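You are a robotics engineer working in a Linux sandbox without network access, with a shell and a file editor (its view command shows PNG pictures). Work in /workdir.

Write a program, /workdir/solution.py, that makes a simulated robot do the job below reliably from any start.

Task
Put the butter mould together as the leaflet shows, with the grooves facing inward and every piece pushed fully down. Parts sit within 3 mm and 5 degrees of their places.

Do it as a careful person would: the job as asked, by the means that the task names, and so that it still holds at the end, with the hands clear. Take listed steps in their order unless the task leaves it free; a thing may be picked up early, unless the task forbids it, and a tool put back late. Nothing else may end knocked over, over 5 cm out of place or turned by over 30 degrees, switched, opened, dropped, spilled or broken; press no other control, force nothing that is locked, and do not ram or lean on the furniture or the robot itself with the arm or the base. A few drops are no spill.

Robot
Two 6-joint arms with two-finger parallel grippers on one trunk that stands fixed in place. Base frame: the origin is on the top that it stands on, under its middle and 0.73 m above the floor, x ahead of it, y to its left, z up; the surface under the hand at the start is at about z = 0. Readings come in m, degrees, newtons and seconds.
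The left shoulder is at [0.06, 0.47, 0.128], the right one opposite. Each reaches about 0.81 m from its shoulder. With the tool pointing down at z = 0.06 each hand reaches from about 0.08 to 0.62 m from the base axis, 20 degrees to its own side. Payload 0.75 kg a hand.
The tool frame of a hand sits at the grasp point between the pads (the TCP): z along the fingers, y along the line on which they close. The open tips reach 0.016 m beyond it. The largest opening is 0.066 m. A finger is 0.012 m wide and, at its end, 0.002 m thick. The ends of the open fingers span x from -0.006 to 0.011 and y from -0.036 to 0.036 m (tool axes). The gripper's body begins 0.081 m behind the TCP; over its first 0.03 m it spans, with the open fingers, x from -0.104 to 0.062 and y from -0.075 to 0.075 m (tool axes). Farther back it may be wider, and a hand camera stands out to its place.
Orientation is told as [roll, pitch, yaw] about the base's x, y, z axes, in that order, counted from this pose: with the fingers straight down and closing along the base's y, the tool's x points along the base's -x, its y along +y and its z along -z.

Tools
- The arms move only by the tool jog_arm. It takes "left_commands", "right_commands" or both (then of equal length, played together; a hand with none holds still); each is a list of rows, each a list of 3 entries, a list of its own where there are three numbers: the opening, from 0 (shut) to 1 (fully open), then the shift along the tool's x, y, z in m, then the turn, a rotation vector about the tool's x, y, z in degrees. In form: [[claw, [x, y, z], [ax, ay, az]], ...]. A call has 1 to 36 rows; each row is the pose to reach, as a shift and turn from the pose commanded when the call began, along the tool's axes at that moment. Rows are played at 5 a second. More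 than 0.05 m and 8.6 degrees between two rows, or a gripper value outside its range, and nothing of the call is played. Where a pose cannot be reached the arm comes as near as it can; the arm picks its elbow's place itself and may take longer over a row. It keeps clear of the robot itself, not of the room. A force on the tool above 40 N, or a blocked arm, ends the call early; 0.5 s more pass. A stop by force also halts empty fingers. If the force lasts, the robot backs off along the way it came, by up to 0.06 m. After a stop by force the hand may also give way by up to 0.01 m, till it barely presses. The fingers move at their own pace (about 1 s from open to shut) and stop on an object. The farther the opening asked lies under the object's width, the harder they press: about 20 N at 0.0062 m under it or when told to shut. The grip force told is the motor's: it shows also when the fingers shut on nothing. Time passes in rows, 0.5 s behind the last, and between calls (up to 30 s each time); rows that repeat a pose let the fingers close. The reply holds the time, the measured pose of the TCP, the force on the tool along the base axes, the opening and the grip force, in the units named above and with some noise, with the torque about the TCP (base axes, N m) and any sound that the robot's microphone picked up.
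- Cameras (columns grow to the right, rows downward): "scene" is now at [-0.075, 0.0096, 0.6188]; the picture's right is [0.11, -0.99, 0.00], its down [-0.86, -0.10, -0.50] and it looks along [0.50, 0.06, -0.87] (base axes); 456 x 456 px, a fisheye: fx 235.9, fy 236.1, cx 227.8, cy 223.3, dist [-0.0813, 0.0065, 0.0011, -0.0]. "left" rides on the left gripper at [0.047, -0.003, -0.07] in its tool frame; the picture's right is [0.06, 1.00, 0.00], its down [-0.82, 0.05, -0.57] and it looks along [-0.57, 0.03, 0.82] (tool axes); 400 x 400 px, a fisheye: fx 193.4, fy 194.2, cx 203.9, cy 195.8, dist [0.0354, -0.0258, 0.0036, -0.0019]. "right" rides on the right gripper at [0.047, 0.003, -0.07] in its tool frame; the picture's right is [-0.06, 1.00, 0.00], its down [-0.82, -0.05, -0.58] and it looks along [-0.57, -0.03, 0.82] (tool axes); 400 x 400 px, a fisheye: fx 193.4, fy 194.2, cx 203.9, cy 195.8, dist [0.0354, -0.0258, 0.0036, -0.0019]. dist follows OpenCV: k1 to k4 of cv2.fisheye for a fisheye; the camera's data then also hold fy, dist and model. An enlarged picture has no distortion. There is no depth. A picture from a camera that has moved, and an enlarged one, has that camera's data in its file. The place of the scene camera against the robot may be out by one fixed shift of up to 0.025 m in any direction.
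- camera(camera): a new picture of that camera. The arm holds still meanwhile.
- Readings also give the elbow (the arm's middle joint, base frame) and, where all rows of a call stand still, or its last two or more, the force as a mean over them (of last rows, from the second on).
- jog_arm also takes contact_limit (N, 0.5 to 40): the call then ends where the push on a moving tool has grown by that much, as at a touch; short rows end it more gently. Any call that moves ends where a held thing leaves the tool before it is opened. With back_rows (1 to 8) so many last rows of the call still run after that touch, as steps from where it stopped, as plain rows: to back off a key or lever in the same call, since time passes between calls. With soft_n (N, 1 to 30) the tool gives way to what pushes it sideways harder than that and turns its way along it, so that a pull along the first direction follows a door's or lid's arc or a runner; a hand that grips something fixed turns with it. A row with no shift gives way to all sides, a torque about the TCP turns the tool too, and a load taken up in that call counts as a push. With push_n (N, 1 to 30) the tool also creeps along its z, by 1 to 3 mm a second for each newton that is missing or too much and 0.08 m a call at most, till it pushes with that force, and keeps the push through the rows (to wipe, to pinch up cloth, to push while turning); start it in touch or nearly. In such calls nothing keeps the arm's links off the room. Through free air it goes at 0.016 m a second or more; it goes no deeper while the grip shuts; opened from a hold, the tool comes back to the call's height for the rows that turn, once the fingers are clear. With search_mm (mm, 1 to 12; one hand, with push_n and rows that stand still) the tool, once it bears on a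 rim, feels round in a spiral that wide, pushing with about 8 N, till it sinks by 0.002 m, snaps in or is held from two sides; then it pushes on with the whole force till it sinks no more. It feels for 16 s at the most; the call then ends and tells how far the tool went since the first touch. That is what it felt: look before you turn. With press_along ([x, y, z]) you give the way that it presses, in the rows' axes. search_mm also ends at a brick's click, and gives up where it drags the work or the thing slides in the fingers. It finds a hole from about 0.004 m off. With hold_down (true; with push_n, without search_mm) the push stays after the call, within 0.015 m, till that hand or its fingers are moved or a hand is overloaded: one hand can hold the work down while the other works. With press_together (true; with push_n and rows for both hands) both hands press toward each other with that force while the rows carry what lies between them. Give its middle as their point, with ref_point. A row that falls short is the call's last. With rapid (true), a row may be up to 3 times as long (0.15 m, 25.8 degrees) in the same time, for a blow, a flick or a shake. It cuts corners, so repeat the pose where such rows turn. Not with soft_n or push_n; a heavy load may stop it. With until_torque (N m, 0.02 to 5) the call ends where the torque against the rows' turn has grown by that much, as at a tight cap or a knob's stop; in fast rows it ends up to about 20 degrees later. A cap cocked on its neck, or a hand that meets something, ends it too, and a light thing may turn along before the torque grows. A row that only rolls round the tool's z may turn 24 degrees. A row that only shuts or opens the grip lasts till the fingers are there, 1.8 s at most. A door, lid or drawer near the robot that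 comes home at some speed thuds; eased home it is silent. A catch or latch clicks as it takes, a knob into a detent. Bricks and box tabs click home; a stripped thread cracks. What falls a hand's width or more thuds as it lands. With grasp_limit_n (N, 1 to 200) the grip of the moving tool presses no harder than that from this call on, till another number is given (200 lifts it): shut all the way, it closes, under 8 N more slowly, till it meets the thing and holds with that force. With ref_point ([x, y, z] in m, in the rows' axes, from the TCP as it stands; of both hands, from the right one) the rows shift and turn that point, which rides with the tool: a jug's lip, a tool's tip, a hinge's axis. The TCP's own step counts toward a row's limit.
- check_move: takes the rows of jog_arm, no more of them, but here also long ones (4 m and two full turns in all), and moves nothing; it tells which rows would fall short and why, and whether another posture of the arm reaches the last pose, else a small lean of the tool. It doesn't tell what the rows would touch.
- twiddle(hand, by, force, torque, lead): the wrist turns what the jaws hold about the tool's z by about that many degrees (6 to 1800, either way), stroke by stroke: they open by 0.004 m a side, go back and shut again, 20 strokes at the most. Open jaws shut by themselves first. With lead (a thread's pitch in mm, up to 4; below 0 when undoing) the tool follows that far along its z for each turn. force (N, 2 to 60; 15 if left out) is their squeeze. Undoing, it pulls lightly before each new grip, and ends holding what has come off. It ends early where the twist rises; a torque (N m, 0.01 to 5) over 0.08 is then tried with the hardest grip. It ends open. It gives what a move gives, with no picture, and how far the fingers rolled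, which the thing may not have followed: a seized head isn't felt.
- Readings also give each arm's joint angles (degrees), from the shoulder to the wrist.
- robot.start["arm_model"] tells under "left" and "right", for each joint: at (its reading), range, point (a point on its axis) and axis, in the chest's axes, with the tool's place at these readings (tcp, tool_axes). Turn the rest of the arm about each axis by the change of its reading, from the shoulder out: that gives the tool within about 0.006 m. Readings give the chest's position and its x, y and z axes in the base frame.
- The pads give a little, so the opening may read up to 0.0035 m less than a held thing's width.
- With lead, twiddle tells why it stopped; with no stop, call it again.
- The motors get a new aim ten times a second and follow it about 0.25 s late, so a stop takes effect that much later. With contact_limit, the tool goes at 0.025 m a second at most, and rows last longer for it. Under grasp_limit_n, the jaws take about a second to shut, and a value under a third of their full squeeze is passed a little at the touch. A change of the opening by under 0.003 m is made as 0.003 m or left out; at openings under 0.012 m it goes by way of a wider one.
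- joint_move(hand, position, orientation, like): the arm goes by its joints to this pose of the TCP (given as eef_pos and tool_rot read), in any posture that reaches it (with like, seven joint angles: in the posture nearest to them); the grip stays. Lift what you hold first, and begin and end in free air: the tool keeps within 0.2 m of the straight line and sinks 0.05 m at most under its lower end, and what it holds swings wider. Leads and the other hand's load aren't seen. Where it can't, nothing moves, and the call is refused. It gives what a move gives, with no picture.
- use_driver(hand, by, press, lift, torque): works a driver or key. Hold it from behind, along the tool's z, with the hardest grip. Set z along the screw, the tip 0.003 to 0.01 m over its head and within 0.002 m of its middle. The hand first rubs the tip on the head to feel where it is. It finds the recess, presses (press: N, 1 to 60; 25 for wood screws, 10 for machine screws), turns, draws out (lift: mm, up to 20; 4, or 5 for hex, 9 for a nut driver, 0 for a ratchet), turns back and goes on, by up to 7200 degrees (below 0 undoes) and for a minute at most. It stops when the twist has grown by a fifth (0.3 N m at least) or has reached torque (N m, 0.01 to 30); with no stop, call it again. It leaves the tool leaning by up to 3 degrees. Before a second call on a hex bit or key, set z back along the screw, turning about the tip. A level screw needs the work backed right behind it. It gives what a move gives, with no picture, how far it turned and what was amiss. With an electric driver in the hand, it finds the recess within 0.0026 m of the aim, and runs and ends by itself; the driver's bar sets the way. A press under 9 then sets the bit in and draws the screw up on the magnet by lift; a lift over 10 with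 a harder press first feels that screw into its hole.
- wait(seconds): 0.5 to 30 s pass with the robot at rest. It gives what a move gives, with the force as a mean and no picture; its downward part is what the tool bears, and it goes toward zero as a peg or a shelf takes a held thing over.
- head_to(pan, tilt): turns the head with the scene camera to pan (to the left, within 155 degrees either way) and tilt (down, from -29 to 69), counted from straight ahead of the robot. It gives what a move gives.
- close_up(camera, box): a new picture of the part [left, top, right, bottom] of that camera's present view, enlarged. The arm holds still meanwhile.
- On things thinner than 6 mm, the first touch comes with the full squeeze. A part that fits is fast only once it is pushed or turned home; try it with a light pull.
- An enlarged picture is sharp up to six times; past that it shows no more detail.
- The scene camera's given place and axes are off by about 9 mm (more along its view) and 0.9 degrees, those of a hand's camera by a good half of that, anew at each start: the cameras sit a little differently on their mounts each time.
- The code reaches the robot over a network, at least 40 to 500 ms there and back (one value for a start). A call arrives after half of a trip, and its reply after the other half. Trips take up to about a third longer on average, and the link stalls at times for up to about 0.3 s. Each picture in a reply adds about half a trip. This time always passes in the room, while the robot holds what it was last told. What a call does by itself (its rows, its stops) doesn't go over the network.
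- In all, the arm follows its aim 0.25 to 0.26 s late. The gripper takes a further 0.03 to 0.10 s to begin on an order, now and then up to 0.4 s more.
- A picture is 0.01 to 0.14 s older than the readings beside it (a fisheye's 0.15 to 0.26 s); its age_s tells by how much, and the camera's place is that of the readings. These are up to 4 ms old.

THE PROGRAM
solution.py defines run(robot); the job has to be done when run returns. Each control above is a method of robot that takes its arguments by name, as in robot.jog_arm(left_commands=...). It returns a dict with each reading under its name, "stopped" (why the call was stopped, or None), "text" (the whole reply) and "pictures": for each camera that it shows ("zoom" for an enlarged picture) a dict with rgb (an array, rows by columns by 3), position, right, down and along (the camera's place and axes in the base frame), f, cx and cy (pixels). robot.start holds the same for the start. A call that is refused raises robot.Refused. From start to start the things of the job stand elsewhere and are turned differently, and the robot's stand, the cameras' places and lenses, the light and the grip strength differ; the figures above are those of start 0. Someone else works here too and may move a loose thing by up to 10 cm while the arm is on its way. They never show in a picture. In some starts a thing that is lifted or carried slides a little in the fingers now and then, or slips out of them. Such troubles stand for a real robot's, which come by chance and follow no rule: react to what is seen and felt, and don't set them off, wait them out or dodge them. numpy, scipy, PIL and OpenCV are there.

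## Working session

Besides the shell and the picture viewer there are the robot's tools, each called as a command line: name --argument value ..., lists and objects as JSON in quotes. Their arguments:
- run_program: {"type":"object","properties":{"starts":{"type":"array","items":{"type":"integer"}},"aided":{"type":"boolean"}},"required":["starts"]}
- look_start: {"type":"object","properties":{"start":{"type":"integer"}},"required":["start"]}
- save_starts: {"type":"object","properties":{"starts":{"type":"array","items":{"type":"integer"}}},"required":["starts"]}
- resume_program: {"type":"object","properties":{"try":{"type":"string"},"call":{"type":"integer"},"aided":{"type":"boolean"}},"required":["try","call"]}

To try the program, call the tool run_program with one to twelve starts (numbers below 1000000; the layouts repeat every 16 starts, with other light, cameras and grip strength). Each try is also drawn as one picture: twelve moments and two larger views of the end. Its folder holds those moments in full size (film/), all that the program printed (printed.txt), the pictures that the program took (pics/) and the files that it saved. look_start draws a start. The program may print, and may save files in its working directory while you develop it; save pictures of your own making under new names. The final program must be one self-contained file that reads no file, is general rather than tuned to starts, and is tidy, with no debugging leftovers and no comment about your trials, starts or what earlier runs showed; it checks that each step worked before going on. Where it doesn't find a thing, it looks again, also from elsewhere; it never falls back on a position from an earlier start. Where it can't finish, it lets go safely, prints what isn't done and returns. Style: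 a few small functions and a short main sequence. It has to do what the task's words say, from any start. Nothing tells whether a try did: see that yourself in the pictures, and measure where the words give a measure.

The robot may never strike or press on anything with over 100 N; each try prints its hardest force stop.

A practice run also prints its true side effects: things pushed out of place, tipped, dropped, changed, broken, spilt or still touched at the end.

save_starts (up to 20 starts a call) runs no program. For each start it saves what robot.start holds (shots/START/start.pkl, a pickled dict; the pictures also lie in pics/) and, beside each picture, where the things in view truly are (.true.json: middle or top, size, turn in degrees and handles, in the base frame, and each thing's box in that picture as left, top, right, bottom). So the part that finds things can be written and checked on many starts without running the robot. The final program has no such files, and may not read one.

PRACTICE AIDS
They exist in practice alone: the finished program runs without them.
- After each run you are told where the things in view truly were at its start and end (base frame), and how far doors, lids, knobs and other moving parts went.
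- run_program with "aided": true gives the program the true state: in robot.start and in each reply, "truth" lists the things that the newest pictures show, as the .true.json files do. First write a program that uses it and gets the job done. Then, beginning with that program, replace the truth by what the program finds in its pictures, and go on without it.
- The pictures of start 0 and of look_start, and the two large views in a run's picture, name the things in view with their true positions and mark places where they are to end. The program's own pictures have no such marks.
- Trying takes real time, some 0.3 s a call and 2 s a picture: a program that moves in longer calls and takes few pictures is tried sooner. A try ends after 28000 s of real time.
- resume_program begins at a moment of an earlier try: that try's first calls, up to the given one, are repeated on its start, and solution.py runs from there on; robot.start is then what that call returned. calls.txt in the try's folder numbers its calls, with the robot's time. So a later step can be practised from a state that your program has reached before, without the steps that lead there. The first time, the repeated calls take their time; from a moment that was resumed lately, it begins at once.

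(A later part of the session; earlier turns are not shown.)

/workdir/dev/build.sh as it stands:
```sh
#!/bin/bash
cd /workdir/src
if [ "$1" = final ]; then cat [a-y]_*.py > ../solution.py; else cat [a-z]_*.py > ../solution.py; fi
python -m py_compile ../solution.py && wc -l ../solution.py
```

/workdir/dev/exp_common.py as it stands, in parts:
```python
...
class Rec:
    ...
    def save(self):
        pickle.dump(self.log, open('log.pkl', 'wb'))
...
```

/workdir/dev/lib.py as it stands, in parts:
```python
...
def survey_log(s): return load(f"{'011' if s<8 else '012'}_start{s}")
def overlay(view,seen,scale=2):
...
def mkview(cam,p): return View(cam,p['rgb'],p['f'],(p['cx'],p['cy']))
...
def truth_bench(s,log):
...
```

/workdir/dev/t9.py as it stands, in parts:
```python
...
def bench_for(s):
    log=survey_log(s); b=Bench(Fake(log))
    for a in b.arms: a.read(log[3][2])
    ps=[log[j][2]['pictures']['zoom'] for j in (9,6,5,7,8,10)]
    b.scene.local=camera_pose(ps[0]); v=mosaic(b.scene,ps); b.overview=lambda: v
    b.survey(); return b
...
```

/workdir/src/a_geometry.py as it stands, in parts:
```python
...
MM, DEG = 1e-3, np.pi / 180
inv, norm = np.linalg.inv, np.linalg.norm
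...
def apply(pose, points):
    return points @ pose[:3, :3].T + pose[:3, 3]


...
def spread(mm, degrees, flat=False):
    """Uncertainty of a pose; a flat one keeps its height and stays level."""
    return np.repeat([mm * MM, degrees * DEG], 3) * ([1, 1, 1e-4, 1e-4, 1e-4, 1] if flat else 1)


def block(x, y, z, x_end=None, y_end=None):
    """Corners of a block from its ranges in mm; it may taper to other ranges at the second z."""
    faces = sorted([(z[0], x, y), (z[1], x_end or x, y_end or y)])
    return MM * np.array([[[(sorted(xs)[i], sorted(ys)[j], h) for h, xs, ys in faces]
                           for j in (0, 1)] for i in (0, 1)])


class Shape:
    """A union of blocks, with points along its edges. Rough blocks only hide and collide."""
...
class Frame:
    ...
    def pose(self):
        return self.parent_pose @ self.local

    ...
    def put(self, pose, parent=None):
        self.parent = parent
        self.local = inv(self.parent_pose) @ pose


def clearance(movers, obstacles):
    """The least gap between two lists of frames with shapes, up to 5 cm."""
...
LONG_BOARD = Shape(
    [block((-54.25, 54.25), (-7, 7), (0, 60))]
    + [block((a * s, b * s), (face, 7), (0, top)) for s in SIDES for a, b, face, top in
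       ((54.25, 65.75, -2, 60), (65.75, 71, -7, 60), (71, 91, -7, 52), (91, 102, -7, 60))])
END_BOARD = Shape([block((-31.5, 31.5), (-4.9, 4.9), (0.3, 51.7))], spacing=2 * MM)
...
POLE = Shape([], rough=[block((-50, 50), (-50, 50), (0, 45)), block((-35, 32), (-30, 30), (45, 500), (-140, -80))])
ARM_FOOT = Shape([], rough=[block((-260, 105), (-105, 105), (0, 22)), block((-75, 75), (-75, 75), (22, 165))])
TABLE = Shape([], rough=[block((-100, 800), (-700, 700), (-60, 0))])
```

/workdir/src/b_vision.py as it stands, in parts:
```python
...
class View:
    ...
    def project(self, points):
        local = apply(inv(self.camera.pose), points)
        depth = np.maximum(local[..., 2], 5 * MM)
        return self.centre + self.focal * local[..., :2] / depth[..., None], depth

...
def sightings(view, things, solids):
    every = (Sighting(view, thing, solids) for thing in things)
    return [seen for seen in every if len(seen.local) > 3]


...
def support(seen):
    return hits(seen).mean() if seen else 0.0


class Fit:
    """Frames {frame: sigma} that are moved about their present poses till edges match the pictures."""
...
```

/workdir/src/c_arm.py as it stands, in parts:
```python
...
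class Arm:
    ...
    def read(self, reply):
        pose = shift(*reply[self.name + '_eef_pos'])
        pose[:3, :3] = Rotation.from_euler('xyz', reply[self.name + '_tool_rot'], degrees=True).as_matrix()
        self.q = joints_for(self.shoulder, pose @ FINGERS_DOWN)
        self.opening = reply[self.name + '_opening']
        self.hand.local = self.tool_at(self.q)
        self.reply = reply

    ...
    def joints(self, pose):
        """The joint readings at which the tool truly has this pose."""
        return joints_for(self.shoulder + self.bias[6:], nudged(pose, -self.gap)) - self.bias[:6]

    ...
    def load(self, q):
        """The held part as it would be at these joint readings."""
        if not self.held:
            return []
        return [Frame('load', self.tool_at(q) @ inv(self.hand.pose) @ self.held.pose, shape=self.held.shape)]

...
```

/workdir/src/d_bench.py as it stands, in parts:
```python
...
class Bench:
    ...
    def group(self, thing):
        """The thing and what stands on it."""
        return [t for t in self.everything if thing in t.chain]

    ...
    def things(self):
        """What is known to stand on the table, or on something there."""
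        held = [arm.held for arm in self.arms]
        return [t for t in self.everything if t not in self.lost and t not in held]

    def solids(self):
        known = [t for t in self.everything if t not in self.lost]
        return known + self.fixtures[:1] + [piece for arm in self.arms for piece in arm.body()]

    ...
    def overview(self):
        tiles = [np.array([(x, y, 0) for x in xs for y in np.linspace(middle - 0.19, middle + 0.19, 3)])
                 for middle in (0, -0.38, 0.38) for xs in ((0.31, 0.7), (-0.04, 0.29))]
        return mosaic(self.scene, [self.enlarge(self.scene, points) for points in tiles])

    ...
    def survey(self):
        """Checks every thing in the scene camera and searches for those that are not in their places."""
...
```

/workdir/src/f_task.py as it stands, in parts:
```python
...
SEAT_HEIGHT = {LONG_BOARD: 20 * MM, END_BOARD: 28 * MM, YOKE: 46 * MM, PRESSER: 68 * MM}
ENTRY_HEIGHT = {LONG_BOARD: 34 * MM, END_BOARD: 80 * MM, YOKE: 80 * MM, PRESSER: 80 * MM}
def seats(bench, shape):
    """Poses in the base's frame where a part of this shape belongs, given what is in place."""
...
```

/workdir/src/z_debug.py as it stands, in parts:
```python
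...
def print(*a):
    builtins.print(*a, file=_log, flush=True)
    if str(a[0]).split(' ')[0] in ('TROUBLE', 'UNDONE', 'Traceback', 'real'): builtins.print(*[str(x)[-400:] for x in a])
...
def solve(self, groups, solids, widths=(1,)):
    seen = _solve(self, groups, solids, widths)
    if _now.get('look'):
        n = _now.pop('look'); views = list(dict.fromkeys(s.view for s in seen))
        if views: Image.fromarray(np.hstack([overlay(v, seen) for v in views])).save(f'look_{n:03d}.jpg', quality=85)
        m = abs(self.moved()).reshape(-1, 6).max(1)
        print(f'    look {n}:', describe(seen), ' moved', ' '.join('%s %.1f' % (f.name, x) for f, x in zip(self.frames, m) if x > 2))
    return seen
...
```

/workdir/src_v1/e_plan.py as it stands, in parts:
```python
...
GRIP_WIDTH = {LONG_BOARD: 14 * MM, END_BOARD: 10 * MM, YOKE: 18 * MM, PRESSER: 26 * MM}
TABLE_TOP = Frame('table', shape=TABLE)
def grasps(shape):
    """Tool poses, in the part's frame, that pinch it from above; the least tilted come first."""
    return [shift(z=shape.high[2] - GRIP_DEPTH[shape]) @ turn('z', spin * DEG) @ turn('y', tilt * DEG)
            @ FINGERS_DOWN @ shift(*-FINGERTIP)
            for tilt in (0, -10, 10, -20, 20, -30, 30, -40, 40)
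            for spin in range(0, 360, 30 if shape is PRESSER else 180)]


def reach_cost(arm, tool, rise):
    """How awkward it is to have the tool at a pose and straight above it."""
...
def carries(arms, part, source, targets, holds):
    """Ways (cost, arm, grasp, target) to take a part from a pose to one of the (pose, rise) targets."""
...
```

```bash
cd /workdir/dev; cat > t10.py <<'EOF'
from lib import *
from t9 import bench_for
import time
B={}
for s in range(16):
    t=time.time(); b=bench_for(s); t1=time.time()-t; v=b.overview()
    seen=sightings(v,b.things,b.solids()); tb=truth_bench(s,survey_log(s))
    d=tb.base.pose[:3,3]-b.base.pose[:3,3]
    err=[min(norm(y.pose[:3,3]-x.pose[:3,3]-d) for y in tb.things if y.shape is x.shape)*1000 for x in b.things[1:]]
    t=time.time(); b.survey()
    print(s,'%.1f %.1f'%(t1,time.time()-t),[x.name for x in b.lost],np.round([support([q]) for q in seen],2),np.round(err))
EOF
OMP_NUM_THREADS=1 python t10.py
```

```text
0 3.7 0.6 [] [0.82 0.92 0.81 0.92 0.95 0.97 0.89 0.76 0.96 0.89] [0. 1. 1. 1. 3. 2. 1. 2. 1.]
1 4.3 0.6 [] [0.99 0.87 0.67 0.89 0.95 0.91 0.87 0.85 0.95 0.92] [0. 5. 5. 5. 5. 4. 3. 7. 5.]
2 4.4 0.7 [] [0.96 0.85 0.8  0.92 0.91 0.84 0.83 0.75 0.97 0.94] [0. 2. 2. 2. 2. 3. 2. 2. 1.]
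3 4.1 0.7 [] [1.   0.87 0.7  0.86 0.91 0.94 0.91 0.68 0.96 0.95] [0. 2. 2. 2. 4. 2. 1. 3. 2.]
4 4.1 0.6 [] [0.93 0.87 0.86 0.94 0.94 0.96 0.85 0.67 0.75 0.68] [0. 2. 2. 2. 3. 1. 1. 2. 2.]
5 4.4 0.6 [] [0.97 0.85 0.7  0.9  0.93 0.97 0.91 0.76 0.94 0.94] [0. 3. 3. 3. 3. 1. 3. 3. 2.]
6 4.0 0.6 [] [0.99 0.88 0.75 0.9  0.93 0.88 0.82 0.72 0.91 0.91] [0. 3. 3. 3. 3. 3. 2. 3. 3.]
7 4.0 0.6 [] [0.97 0.92 0.52 0.89 0.94 0.99 0.77 0.75 0.95 0.93] [0. 1. 2. 1. 2. 0. 1. 2. 1.]
8 3.8 0.6 [] [0.91 0.88 0.76 0.9  0.9  0.95 0.73 0.76 0.93 0.92] [0. 3. 4. 3. 2. 1. 3. 4. 2.]
9 3.7 0.6 [] [0.97 0.91 0.8  0.92 0.94 0.88 0.94 0.87 0.97 0.93] [0. 2. 2. 2. 5. 4. 5. 3. 2.]
10 3.6 0.6 [] [0.96 0.89 0.59 0.88 0.96 0.93 0.75 0.73 0.97 0.93] [0. 2. 2. 2. 4. 3. 2. 2. 2.]
11 3.7 0.6 [] [0.83 0.76 0.72 0.95 0.93 0.94 0.82 0.86 0.96 0.92] [0. 3. 3. 3. 4. 3. 2. 4. 4.]
12 4.1 0.5 [] [0.93 0.86 0.64 0.92 0.88 0.98 0.92 0.78 0.97 0.96] [0. 1. 1. 1. 4. 1. 2. 1. 1.]
13 3.4 0.5 [] [0.97 0.88 0.77 0.91 0.94 0.81 0.82 0.78 0.95 0.95] [0. 4. 5. 4. 5. 2. 2. 4. 3.]
14 3.3 0.5 [] [0.97 0.88 0.62 0.83 0.89 0.78 0.93 0.82 0.86 0.79] [0. 2. 2. 2. 3. 2. 1. 2. 1.]
15 3.4 0.5 [] [0.99 0.68 0.69 0.85 0.9  1.   0.73 0.71 0.91 0.84] [0. 4. 3. 4. 3. 3. 4. 4. 3.]
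```

```bash
cd /workdir/dev; cat > t11.py <<'EOF'
from lib import *
from t9 import bench_for
for s,part in ((0,'l'),(3,'l'),(9,'l'),(14,'y')):
    b=bench_for(s)
    if part=='y':
        for p,seat in zip(b.long_boards,seats(b,LONG_BOARD)): p.put(b.base.pose@seat,b.base)
        for p,seat in zip(b.end_boards,seats(b,END_BOARD)[::2]): p.put(b.base.pose@seat,b.base)
    for p in ([b.long_boards[0]] if part=='l' else b.yokes):
        rise = ENTRY_HEIGHT[p.shape] - SEAT_HEIGHT[p.shape] + 22 * MM
        free=[(b.base.pose@x,rise) for x in seats(b,p.shape)]
        print(s,p.name,p.pose[:3,3],np.arctan2(p.pose[1,0],p.pose[0,0])/DEG)
        for cost,arm,grasp,(pose,rise) in carries(b.arms,p,p.pose,free,grasps(p.shape))[:6]:
            o=[]
            for tool in (p.pose@grasp,pose@grasp):
                body = arm.body(arm.joints(tool), GRIP_WIDTH[p.shape] + 14 * MM)
                others=[t for t in b.things if t is not p] + b.fixtures + [TABLE_TOP]
                c=min((clearance([x],[y]),x.name,y.name) for x in body[:3] for y in others); c2=min((clearance([x],[y]),x.name,y.name) for x in body[3:] for y in others)
                o.append(('%.0f %s %s'%(c[0]*1000,*c[1:]),'%.0f %s'%(c2[0]*1000,c2[2])))
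            print('   %.2f'%cost,arm.name,round(np.arccos(-grasp[2, 2]) / DEG),o)
        for arm in b.arms: print('   pick costs',arm.name,[round(reach_cost(arm,p.pose@g,0.04),1) for g in grasps(p.shape)][:10], (arm.joints(p.pose@grasps(p.shape)[0])/DEG).round())
EOF
OMP_NUM_THREADS=1 python t11.py
```

```text
0 long board [0.206 0.358 0.006] -109.80971898911446
   0.12 left 0 [('-1 palm foot', '18 long board'), ('50 link base', '20 base')]
   0.12 left 0 [('-1 palm foot', '18 long board'), ('50 link base', '20 base')]
   0.21 left 0 [('-1 palm foot', '18 long board'), ('47 link foot', '20 base')]
   0.21 left 0 [('-1 palm foot', '18 long board'), ('46 link foot', '20 base')]
   0.28 left 10 [('-1 palm foot', '16 long board'), ('50 link base', '18 base')]
   0.28 left 10 [('-1 palm foot', '16 long board'), ('50 link base', '18 base')]
   pick costs left [np.float64(0.0), np.float64(0.0), np.float64(0.1), np.float64(0.1), np.float64(0.1), np.float64(0.1), np.float64(0.5), np.float64(0.5), np.float64(0.5), np.float64(0.5)] [-38. -12. 137.  -0.  55.  71.]
   pick costs right [inf, inf, inf, inf, inf, inf, inf, inf, inf, inf] [  80.   81.    0.   -0.   99. -170.]
3 long board [0.187 0.394 0.006] -90.48191094904756
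   0.13 left 0 [('-24 palm foot', '7 foot'), ('50 link base', '20 base')]
   0.14 left 0 [('-24 palm foot', '7 foot'), ('50 link base', '20 base')]
   0.23 left 0 [('-24 palm foot', '7 foot'), ('43 link foot', '20 base')]
   0.24 left 0 [('-24 palm foot', '7 foot'), ('42 link foot', '20 base')]
   0.28 left 10 [('-10 palm foot', '7 foot'), ('50 link base', '18 base')]
   0.28 left 10 [('-13 palm foot', '7 foot'), ('50 link base', '18 base')]
   pick costs left [np.float64(0.0), np.float64(0.0), np.float64(0.1), np.float64(0.1), np.float64(0.1), np.float64(0.1), np.float64(0.5), np.float64(0.5), np.float64(0.5), np.float64(0.5)] [-32. -20. 142.  -0.  58.  59.]
   pick costs right [inf, inf, inf, inf, inf, inf, inf, inf, inf, inf] [ 82.  82.   0.   0.  98. 172.]
9 long board [0.22  0.426 0.006] -109.6132244025833
   0.12 left 0 [('-0 palm foot', '18 long board'), ('50 link base', '20 base')]
   0.12 left 0 [('1 palm foot', '18 long board'), ('50 link base', '20 base')]
   0.15 left 0 [('1 palm foot', '18 long board'), ('50 link base', '20 base')]
   0.16 left 0 [('-0 palm foot', '18 long board'), ('50 link base', '20 base')]
   0.26 left 10 [('-7 palm foot', '16 long board'), ('50 link base', '18 base')]
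   0.27 left 10 [('-6 palm foot', '16 long board'), ('50 link base', '18 base')]
   pick costs left [np.float64(0.0), np.float64(0.0), np.float64(0.1), np.float64(0.1), np.float64(0.1), np.float64(0.1), np.float64(0.5), np.float64(0.5), np.float64(0.5), np.float64(0.5)] [-16. -16. 140.  -0.  56.  93.]
   pick costs right [inf, inf, inf, inf, inf, inf, inf, inf, inf, inf] [  80.   82.    0.    0.   98. -171.]
14 yoke [ 0.122 -0.148 -0.   ] 136.94331609683059
   0.12 right 0 [('50 link base', '38 table'), ('50 link base', '4 end board')]
   0.12 right 0 [('38 palm pole', '38 table'), ('50 link base', '4 end board')]
   0.12 right 0 [('50 link base', '38 table'), ('50 link base', '4 end board')]
   0.12 right 0 [('38 palm pole', '38 table'), ('50 link base', '4 end board')]
   0.28 right 10 [('39 palm long board', '37 table'), ('50 link base', '3 end board')]
   0.28 right 10 [('36 palm long board', '37 table'), ('50 link base', '3 end board')]
   pick costs left [inf, inf, inf, inf, inf, inf, inf, np.float64(1.3), np.float64(1.2), inf] [-84.  78.   0.   0. 102. 139.]
   pick costs right [np.float64(0.1), np.float64(0.1), np.float64(0.2), np.float64(0.2), np.float64(0.2), np.float64(0.2), np.float64(0.5), np.float64(0.5), np.float64(0.5), np.float64(0.5)] [ 80.  15. 109.  -0.  56. -57.]
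14 yoke [ 0.16  -0.373 -0.   ] 120.14663446395583
   0.11 right 0 [('-32 palm foot', '-11 foot'), ('50 link base', '4 end board')]
   0.11 right 0 [('-33 palm foot', '-11 foot'), ('50 link base', '4 end board')]
   0.11 right 0 [('-32 palm foot', '-11 foot'), ('50 link base', '4 end board')]
   0.11 right 0 [('-33 palm foot', '-11 foot'), ('50 link base', '4 end board')]
   0.27 right 10 [('-34 palm foot', '-11 foot'), ('50 link base', '3 end board')]
   0.27 right 10 [('-24 palm foot', '-10 foot'), ('50 link base', '3 end board')]
   pick costs left [inf, inf, inf, inf, inf, inf, inf, inf, inf, inf] [-83.  82.   0.   0.  98. 157.]
   pick costs right [np.float64(0.0), np.float64(0.0), np.float64(0.1), np.float64(0.1), np.float64(0.1), np.float64(0.1), np.float64(0.5), np.float64(0.5), np.float64(0.5), np.float64(0.5)] [ 45. -22. 144.  -0.  58. -75.]
```

```bash
cd /workdir/dev; cat > t12.py <<'EOF'
from lib import *
from t9 import bench_for
ims=[]
for s in (3,14):
    b=bench_for(s); v=b.overview()
    im=(255*(np.clip(v.image,0,255)/255)**0.6).astype(np.uint8)
    for f in b.fixtures[1:]:
        for q in v.project(apply(f.pose,f.shape.outline))[0]: cv2.circle(im,tuple(q.round().astype(int)),1,(0,255,0),-1)
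    print(im.shape); ims.append(im)
w=min(i.shape[1] for i in ims)
Image.fromarray(np.vstack([i[300:,:w] for i in ims])).save('/tmp/a.png')
EOF
python t12.py; ls ../runs/015_start1/film
```

```text
(954, 1575, 3)
(952, 1575, 3)
00_0s.png
01_13s.png
02_26s.png
03_44s.png
04_56s.png
05_74s.png
06_86s.png
07_104s.png
08_117s.png
09_139s.png
10_155s.png
11_180s.png
```

View /tmp/a.png

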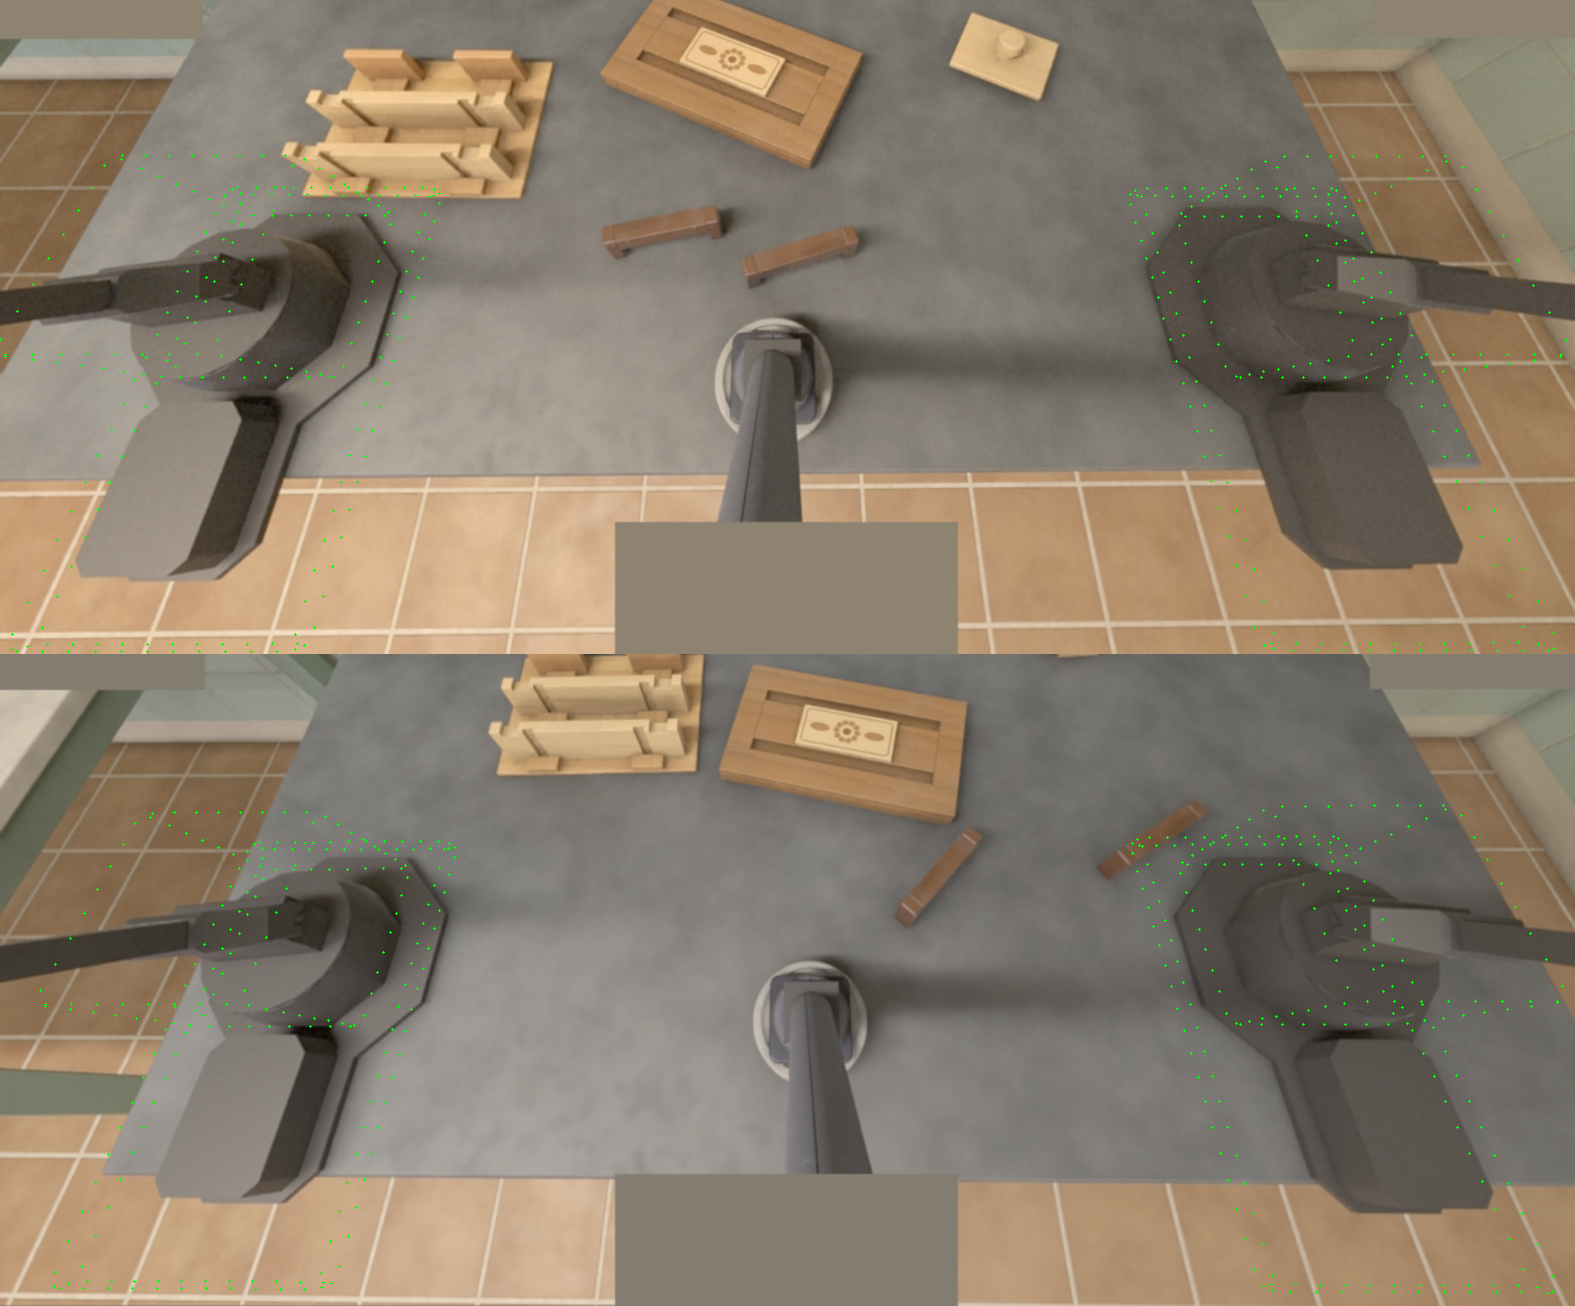

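```bash
cd /workdir/dev; python - <<'EOF'
p='/workdir/src/a_geometry.py'; s=open(p).read()
a=s.index("ARM_FOOT ="); b=s.index("TABLE =")
s=s[:a]+'''ARM_FOOT = Shape([], rough=[block((-a, a), (-b, b), (0, top)) for a, b, top in (
    (102, 42, 10), (42, 102, 10), (76, 76, 10), (71, 30, 80), (30, 71, 80), (54, 54, 80), (40, 40, 150))]
    + [block((-200, -60), (-55, 55), (0, 70))])
'''+s[b:]
open(p,'w').write(s)
EOF
cat > t12.py <<'EOF'
from lib import *
from t9 import bench_for
ims=[]
for s in (3,):
    b=bench_for(s); v=b.overview(); tb=truth_bench(s,survey_log(s)); d=tb.base.pose[:3,3]-b.base.pose[:3,3]
    im=(255*(np.clip(v.image,0,255)/255)**0.6).astype(np.uint8)
    for f in b.fixtures:
        for c in f.shape.corners:
            P=v.project(apply(f.pose,c)-d)[0]
            cv2.polylines(im,[P[[1,3,7,5]].round().astype(np.int32)],True,(0,255,0),1,cv2.LINE_AA)
    ims.append(im[430:900,:1560])
log=load('015_start11'); b=truth_bench(11,log)
for a,m in zip(b.arms,pickle.load(open(f'/workdir/runs/015_start11/mounts.pkl','rb'))): a.camera.local=m
D={x[1]:x for x in pickle.load(open('k1_11.pkl','rb')) if x[0]==11}; o=[]
for i,x in D.items():
    a=b.arms[x[2]=='right']; a.q=x[4]; a.hand.local=x[7]; v=mkview(a.camera,log[i][2]['pictures']['zoom'])
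    seen=sightings(v,b.group(b.rack),b.solids())
    if seen and len(seen[0].local)>350:
        seen=Fit({a.hand:spread(2,.5),**{t:spread(1,.5,True) for t in b.group(b.rack)[1:]}}).solve([(v,b.group(b.rack))],b.solids()); o.append(overlay(v,seen,1.3))
print(len(o))
ims+= [np.hstack(o[:3]),np.hstack(o[3:6])] if len(o)>5 else [np.hstack(o[:3])]
Image.fromarray(np.vstack(ims)).save('/tmp/a.png')
EOF
python t12.py
```

```text
7
```

View /tmp/a.png

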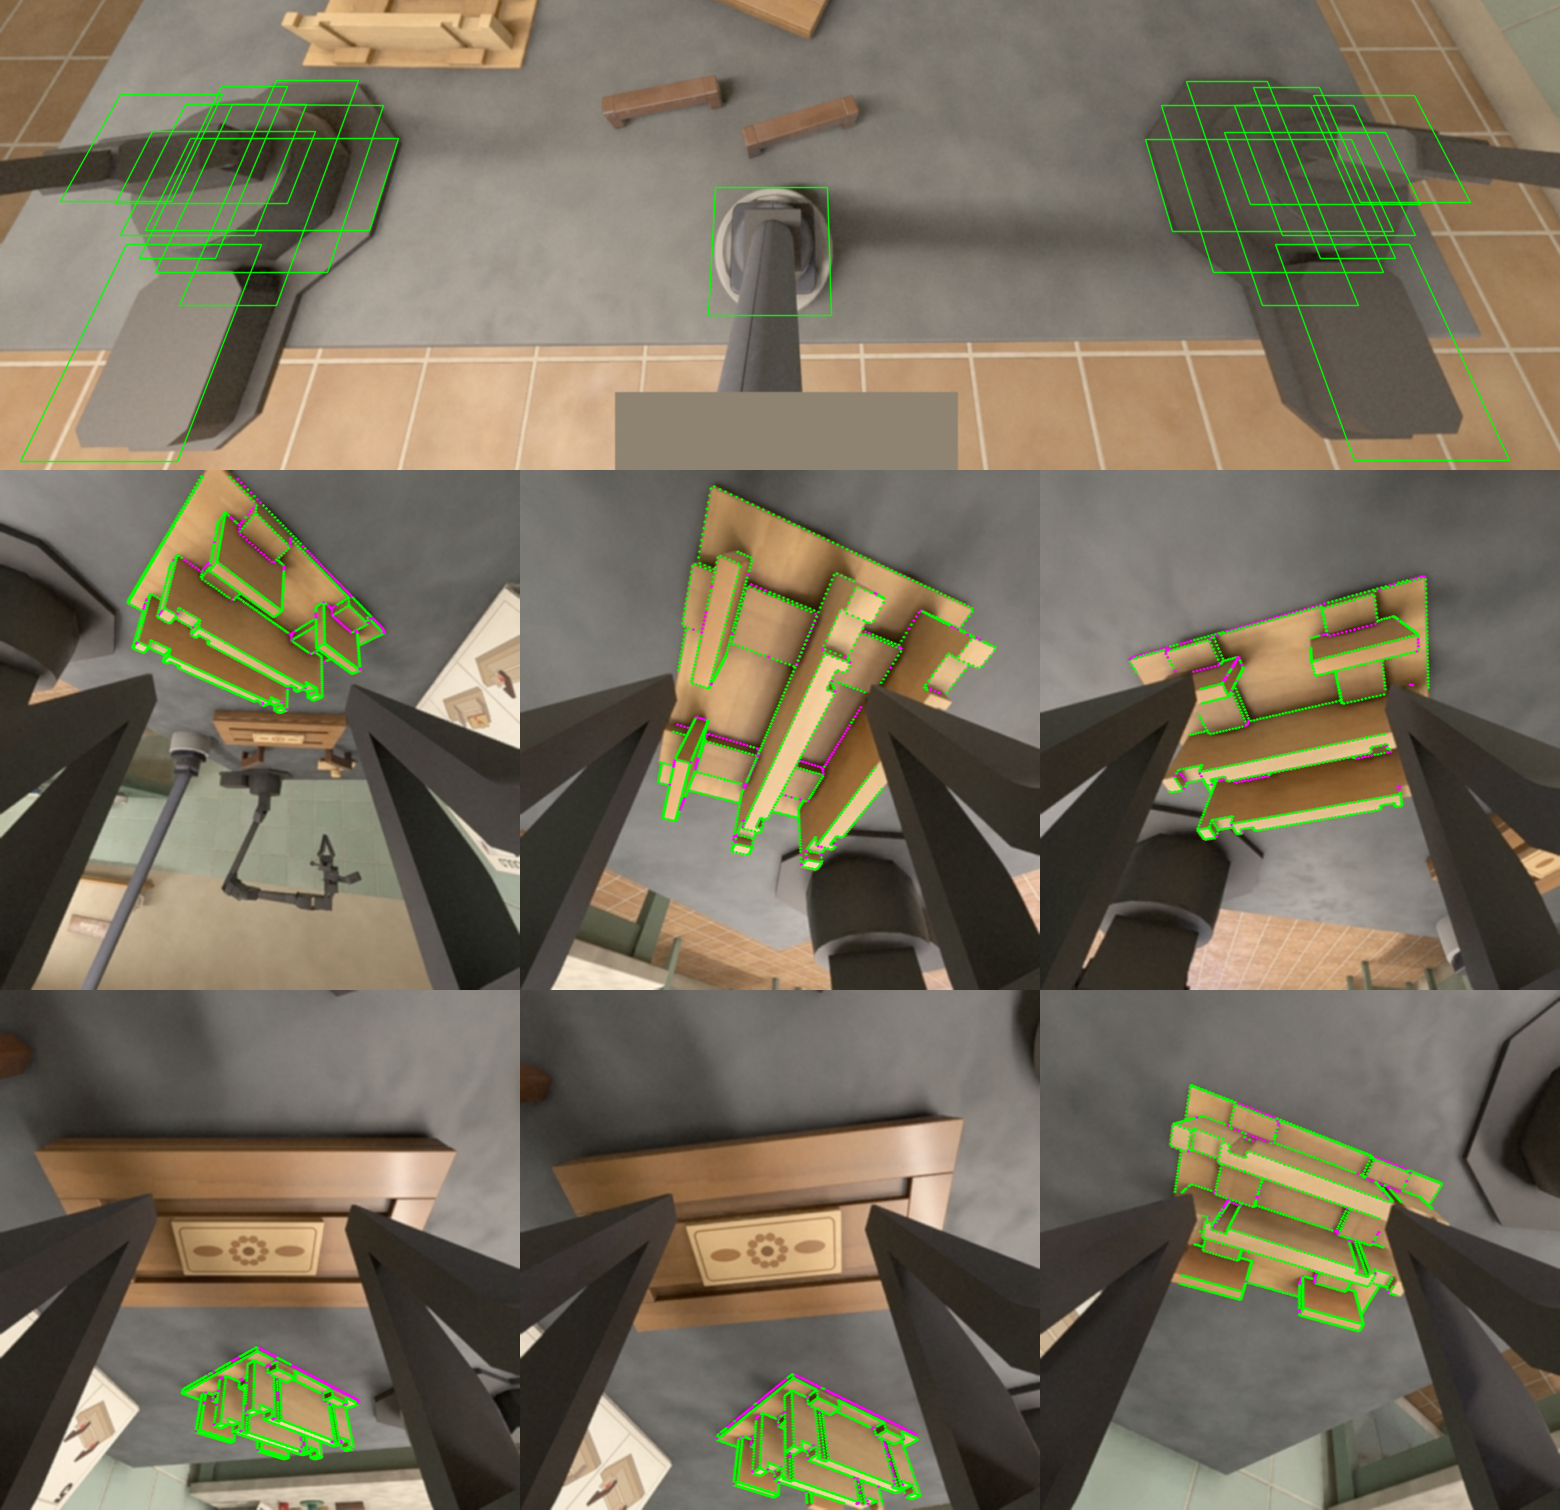

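```bash
cd /workdir/dev; OMP_NUM_THREADS=1 python t9.py; cd ..; dev/build.sh
```

```text
0 [] L0(0.1) L0(0.2) L0(0.2) L0(0.2) R10(0.4) R20(1.4) R10(0.6) 0.1
1 [] L0(0.1) L0(0.2) L0(0.1) L0(0.3) R0(0.3) R10(0.4)L0(0.1) R10(0.5) 1.0
2 [] L30(1.9) L30(2.3) L0(0.2)R0(0.1) R20(1.1) R0(0.1) R0(0.1) R0(0.1) 1.3
3 [] L10(0.3) L0(0.2) L0(0.2) L0(0.3) R20(0.7)R0(0.3) L0(0.2) R20(1.0) 0.8
4 [] L10(0.4) L10(0.5) L0(0.3) R20(1.2) R0(0.1) R10(0.6) R0(0.2) 0.1
5 [] L10(0.4) L10(0.4) L0(0.2) L0(0.1)R10(0.5) R0(0.1) R10(0.4) R0(0.1) 0.9
6 [] L10(0.4) L10(0.4) L0(0.2) L10(0.5)R0(0.1) R0(0.1) R10(0.5) R0(0.2) 0.7
7 [] L0(0.2) L10(0.4) L0(0.2) L20(1.2) L0(0.3) L20(2.0) R40(3.1) 0.1
8 [] L10(0.4) L10(0.6) L0(0.3) L0(0.1)R0(0.2) R0(0.1) R10(0.7) R0(0.2) 0.8
9 [] L0(0.1) L0(0.2) L0(0.1) L0(0.3) L0(0.3) R20(1.2) R30(2.0) 0.1
10 [] L0(0.1) L0(0.2) L0(0.2) L0(0.2) R0(0.2) L10(0.6) R10(0.5) 0.1
11 [] L0(0.1) L0(0.2) L0(0.1) L0(0.2) R10(0.8) L10(0.6) R10(0.7) 0.1
12 [] L0(0.1) L0(0.2) L0(0.1) L0(0.2) R10(0.4) R10(0.5) R10(0.5) 0.1
13 [] L0(0.2) L0(0.4) L0(0.2) L10(0.5) R0(0.3) R10(0.9) R10(0.4) 0.1
14 [] L10(0.5) L20(1.1) L10(0.5) L0(0.2)R0(0.2) R20(0.7)R0(0.1) R10(0.8) R0(0.2) 1.6
15 [] L10(0.7) L20(1.3) L10(0.6) L0(0.1)R10(0.5) R0(0.3) R0(0.3) R0(0.4) 0.6
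1264 ../solution.py
```

run_program --starts '[1,10,11,12]'

```text
start 1: the program ran to its end; ended at 466 s after 486 calls; force stops 0; side effects: none; picture: runs/017_start1/film.png
truly, at the start (base frame, m): mould base middle [0.264, 0.068, 0.017], turned -89.0 degrees; long mould board middle [0.334, 0.365, 0.036], turned -64.0 degrees; end board middle [0.414, 0.337, 0.032], turned -64.0 degrees; mould yoke middle [0.425, -0.076, 0.026], turned 62.0 degrees; long mould board middle [0.28, 0.338, 0.036], turned -64.0 degrees; end board middle [0.362, 0.445, 0.032], turned -64.0 degrees; mould yoke middle [0.19, -0.112, 0.026], turned -92.0 degrees; butter presser middle [0.302, -0.224, 0.025], turned 41.0 degrees; draining rack middle [0.334, 0.364, 0.008], turned -64.0 degrees; leaflet middle [0.605, 0.038, 0.133], turned -92.0 degrees
truly, at the end (base frame, m): mould base middle [0.261, 0.072, 0.017], turned -89.0 degrees; long mould board middle [0.304, 0.073, 0.051], turned -89.0 degrees; end board middle [0.261, 0.012, 0.059], turned -5.0 degrees; mould yoke middle [0.425, -0.076, 0.026], turned 62.0 degrees; long mould board middle [0.196, 0.072, 0.035], turned 95.0 degrees; end board middle [0.259, 0.134, 0.054], turned -3.0 degrees; mould yoke middle [0.19, -0.112, 0.026], turned -92.0 degrees; butter presser middle [0.302, -0.224, 0.025], turned 41.0 degrees; draining rack middle [0.321, 0.362, 0.008], turned -63.0 degrees
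TROUBLE the long board is not fully down
TROUBLE the end board is not fully down
TROUBLE left arm stopped: stopped in row 1 (left hand): the held thing left the tool; the commanded pose is now the measured one
TROUBLE no way to bring the long board to its place
UNDONE ['long board', 'end board', 'yoke', 'yoke', 'presser']
real 587 s, cpu 78 s, calls 487

start 10: the program ran to its end; ended at 266 s after 276 calls; force stops 0; side effects: none; picture: runs/017_start10/film.png
truly, at the start (base frame, m): mould base middle [0.236, 0.034, 0.017], turned 37.0 degrees; long mould board middle [0.406, 0.369, 0.036], turned -88.0 degrees; end board middle [0.469, 0.311, 0.032], turned -88.0 degrees; mould yoke middle [0.246, -0.196, 0.026], turned -83.0 degrees; long mould board middle [0.346, 0.366, 0.036], turned -88.0 degrees; end board middle [0.464, 0.431, 0.032], turned -88.0 degrees; mould yoke middle [0.444, 0.035, 0.026], turned 155.0 degrees; butter presser middle [0.535, -0.281, 0.025], turned -92.0 degrees; draining rack middle [0.406, 0.369, 0.008], turned -88.0 degrees; leaflet middle [0.625, 0.042, 0.133], turned -91.0 degrees
truly, at the end (base frame, m): mould base middle [0.236, 0.034, 0.017], turned 37.0 degrees; long mould board middle [0.257, 0.006, 0.05], turned -142.0 degrees; end board middle [0.188, -0.003, 0.054], turned -52.0 degrees; mould yoke middle [0.246, -0.196, 0.026], turned -83.0 degrees; long mould board middle [0.215, 0.061, 0.05], turned 37.0 degrees; end board middle [0.284, 0.07, 0.054], turned 128.0 degrees; mould yoke middle [0.444, 0.035, 0.026], turned 155.0 degrees; butter presser middle [0.535, -0.281, 0.025], turned -92.0 degrees; draining rack middle [0.384, 0.371, 0.008], turned -87.0 degrees
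TROUBLE the end board is not where it was expected
TROUBLE the end board is not fully down
TROUBLE cannot find ['end board']
TROUBLE cannot find ['end board']
UNDONE ['end board', 'end board', 'yoke', 'yoke', 'presser']
real 316 s, cpu 38 s, calls 277

start 11: the program ran to its end; ended at 309 s after 321 calls; force stops 0; side effects: none; picture: runs/017_start11/film.png
truly, at the start (base frame, m): mould base middle [0.253, 0.053, 0.017], turned -16.0 degrees; long mould board middle [0.318, 0.38, 0.036], turned -60.0 degrees; end board middle [0.4, 0.358, 0.032], turned -60.0 degrees; mould yoke middle [0.13, -0.118, 0.026], turned -48.0 degrees; long mould board middle [0.266, 0.35, 0.036], turned -60.0 degrees; end board middle [0.34, 0.462, 0.032], turned -60.0 degrees; mould yoke middle [0.369, -0.144, 0.026], turned -153.0 degrees; butter presser middle [0.351, -0.281, 0.025], turned -11.0 degrees; draining rack middle [0.318, 0.38, 0.008], turned -60.0 degrees; leaflet middle [0.618, 0.142, 0.133], turned -97.0 degrees
truly, at the end (base frame, m): mould base middle [0.252, 0.053, 0.017], turned -15.0 degrees; long mould board middle [0.242, 0.019, 0.054], turned 165.0 degrees; end board middle [0.309, 0.036, 0.054], turned -106.0 degrees; mould yoke middle [0.13, -0.118, 0.026], turned -48.0 degrees; long mould board middle [0.263, 0.093, 0.051], turned -15.0 degrees; end board middle [0.194, 0.069, 0.054], turned -107.0 degrees; mould yoke middle [0.369, -0.144, 0.026], turned -153.0 degrees; butter presser middle [0.351, -0.281, 0.025], turned -11.0 degrees; draining rack middle [0.304, 0.377, 0.008], turned -59.0 degrees
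TROUBLE the end board is not fully down
TROUBLE the end board is not fully down
TROUBLE cannot find ['long board']
TROUBLE cannot find ['long board']
UNDONE ['long board', 'end board', 'yoke', 'yoke', 'presser']
real 377 s, cpu 49 s, calls 322

start 12: the program ran to its end; ended at 622 s after 422 calls; force stops 0; side effects: none; picture: runs/017_start12/film.png
truly, at the start (base frame, m): mould base middle [0.216, 0.031, 0.017], turned -14.0 degrees; long mould board middle [0.309, 0.344, 0.036], turned -76.0 degrees; end board middle [0.381, 0.3, 0.032], turned -76.0 degrees; mould yoke middle [0.234, -0.121, 0.026], turned 88.0 degrees; long mould board middle [0.25, 0.329, 0.036], turned -76.0 degrees; end board middle [0.352, 0.416, 0.032], turned -76.0 degrees; mould yoke middle [0.194, -0.279, 0.026], turned -12.0 degrees; butter presser middle [0.515, -0.224, 0.025], turned -64.0 degrees; leaflet middle [0.552, 0.127, 0.133], turned -89.0 degrees; draining rack middle [0.309, 0.344, 0.008], turned -76.0 degrees
truly, at the end (base frame, m): mould base middle [0.216, 0.031, 0.017], turned -14.0 degrees; long mould board middle [0.207, -0.003, 0.05], turned 166.0 degrees; end board middle [0.274, 0.015, 0.054], turned -105.0 degrees; mould yoke middle [0.137, 0.05, 0.071], turned 165.0 degrees; long mould board middle [0.224, 0.065, 0.05], turned -14.0 degrees; end board middle [0.158, 0.046, 0.054], turned -105.0 degrees; mould yoke middle [0.294, 0.011, 0.071], turned -15.0 degrees; butter presser middle [0.515, -0.224, 0.025], turned -64.0 degrees; draining rack middle [0.294, 0.343, 0.008], turned -76.0 degrees
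TROUBLE the yoke is not fully down
TROUBLE no way to bring the yoke to its place
TROUBLE no way to bring the yoke to its place
TROUBLE no way to bring the yoke to its place
UNDONE ['yoke', 'presser']
real 715 s, cpu 128 s, calls 423
```

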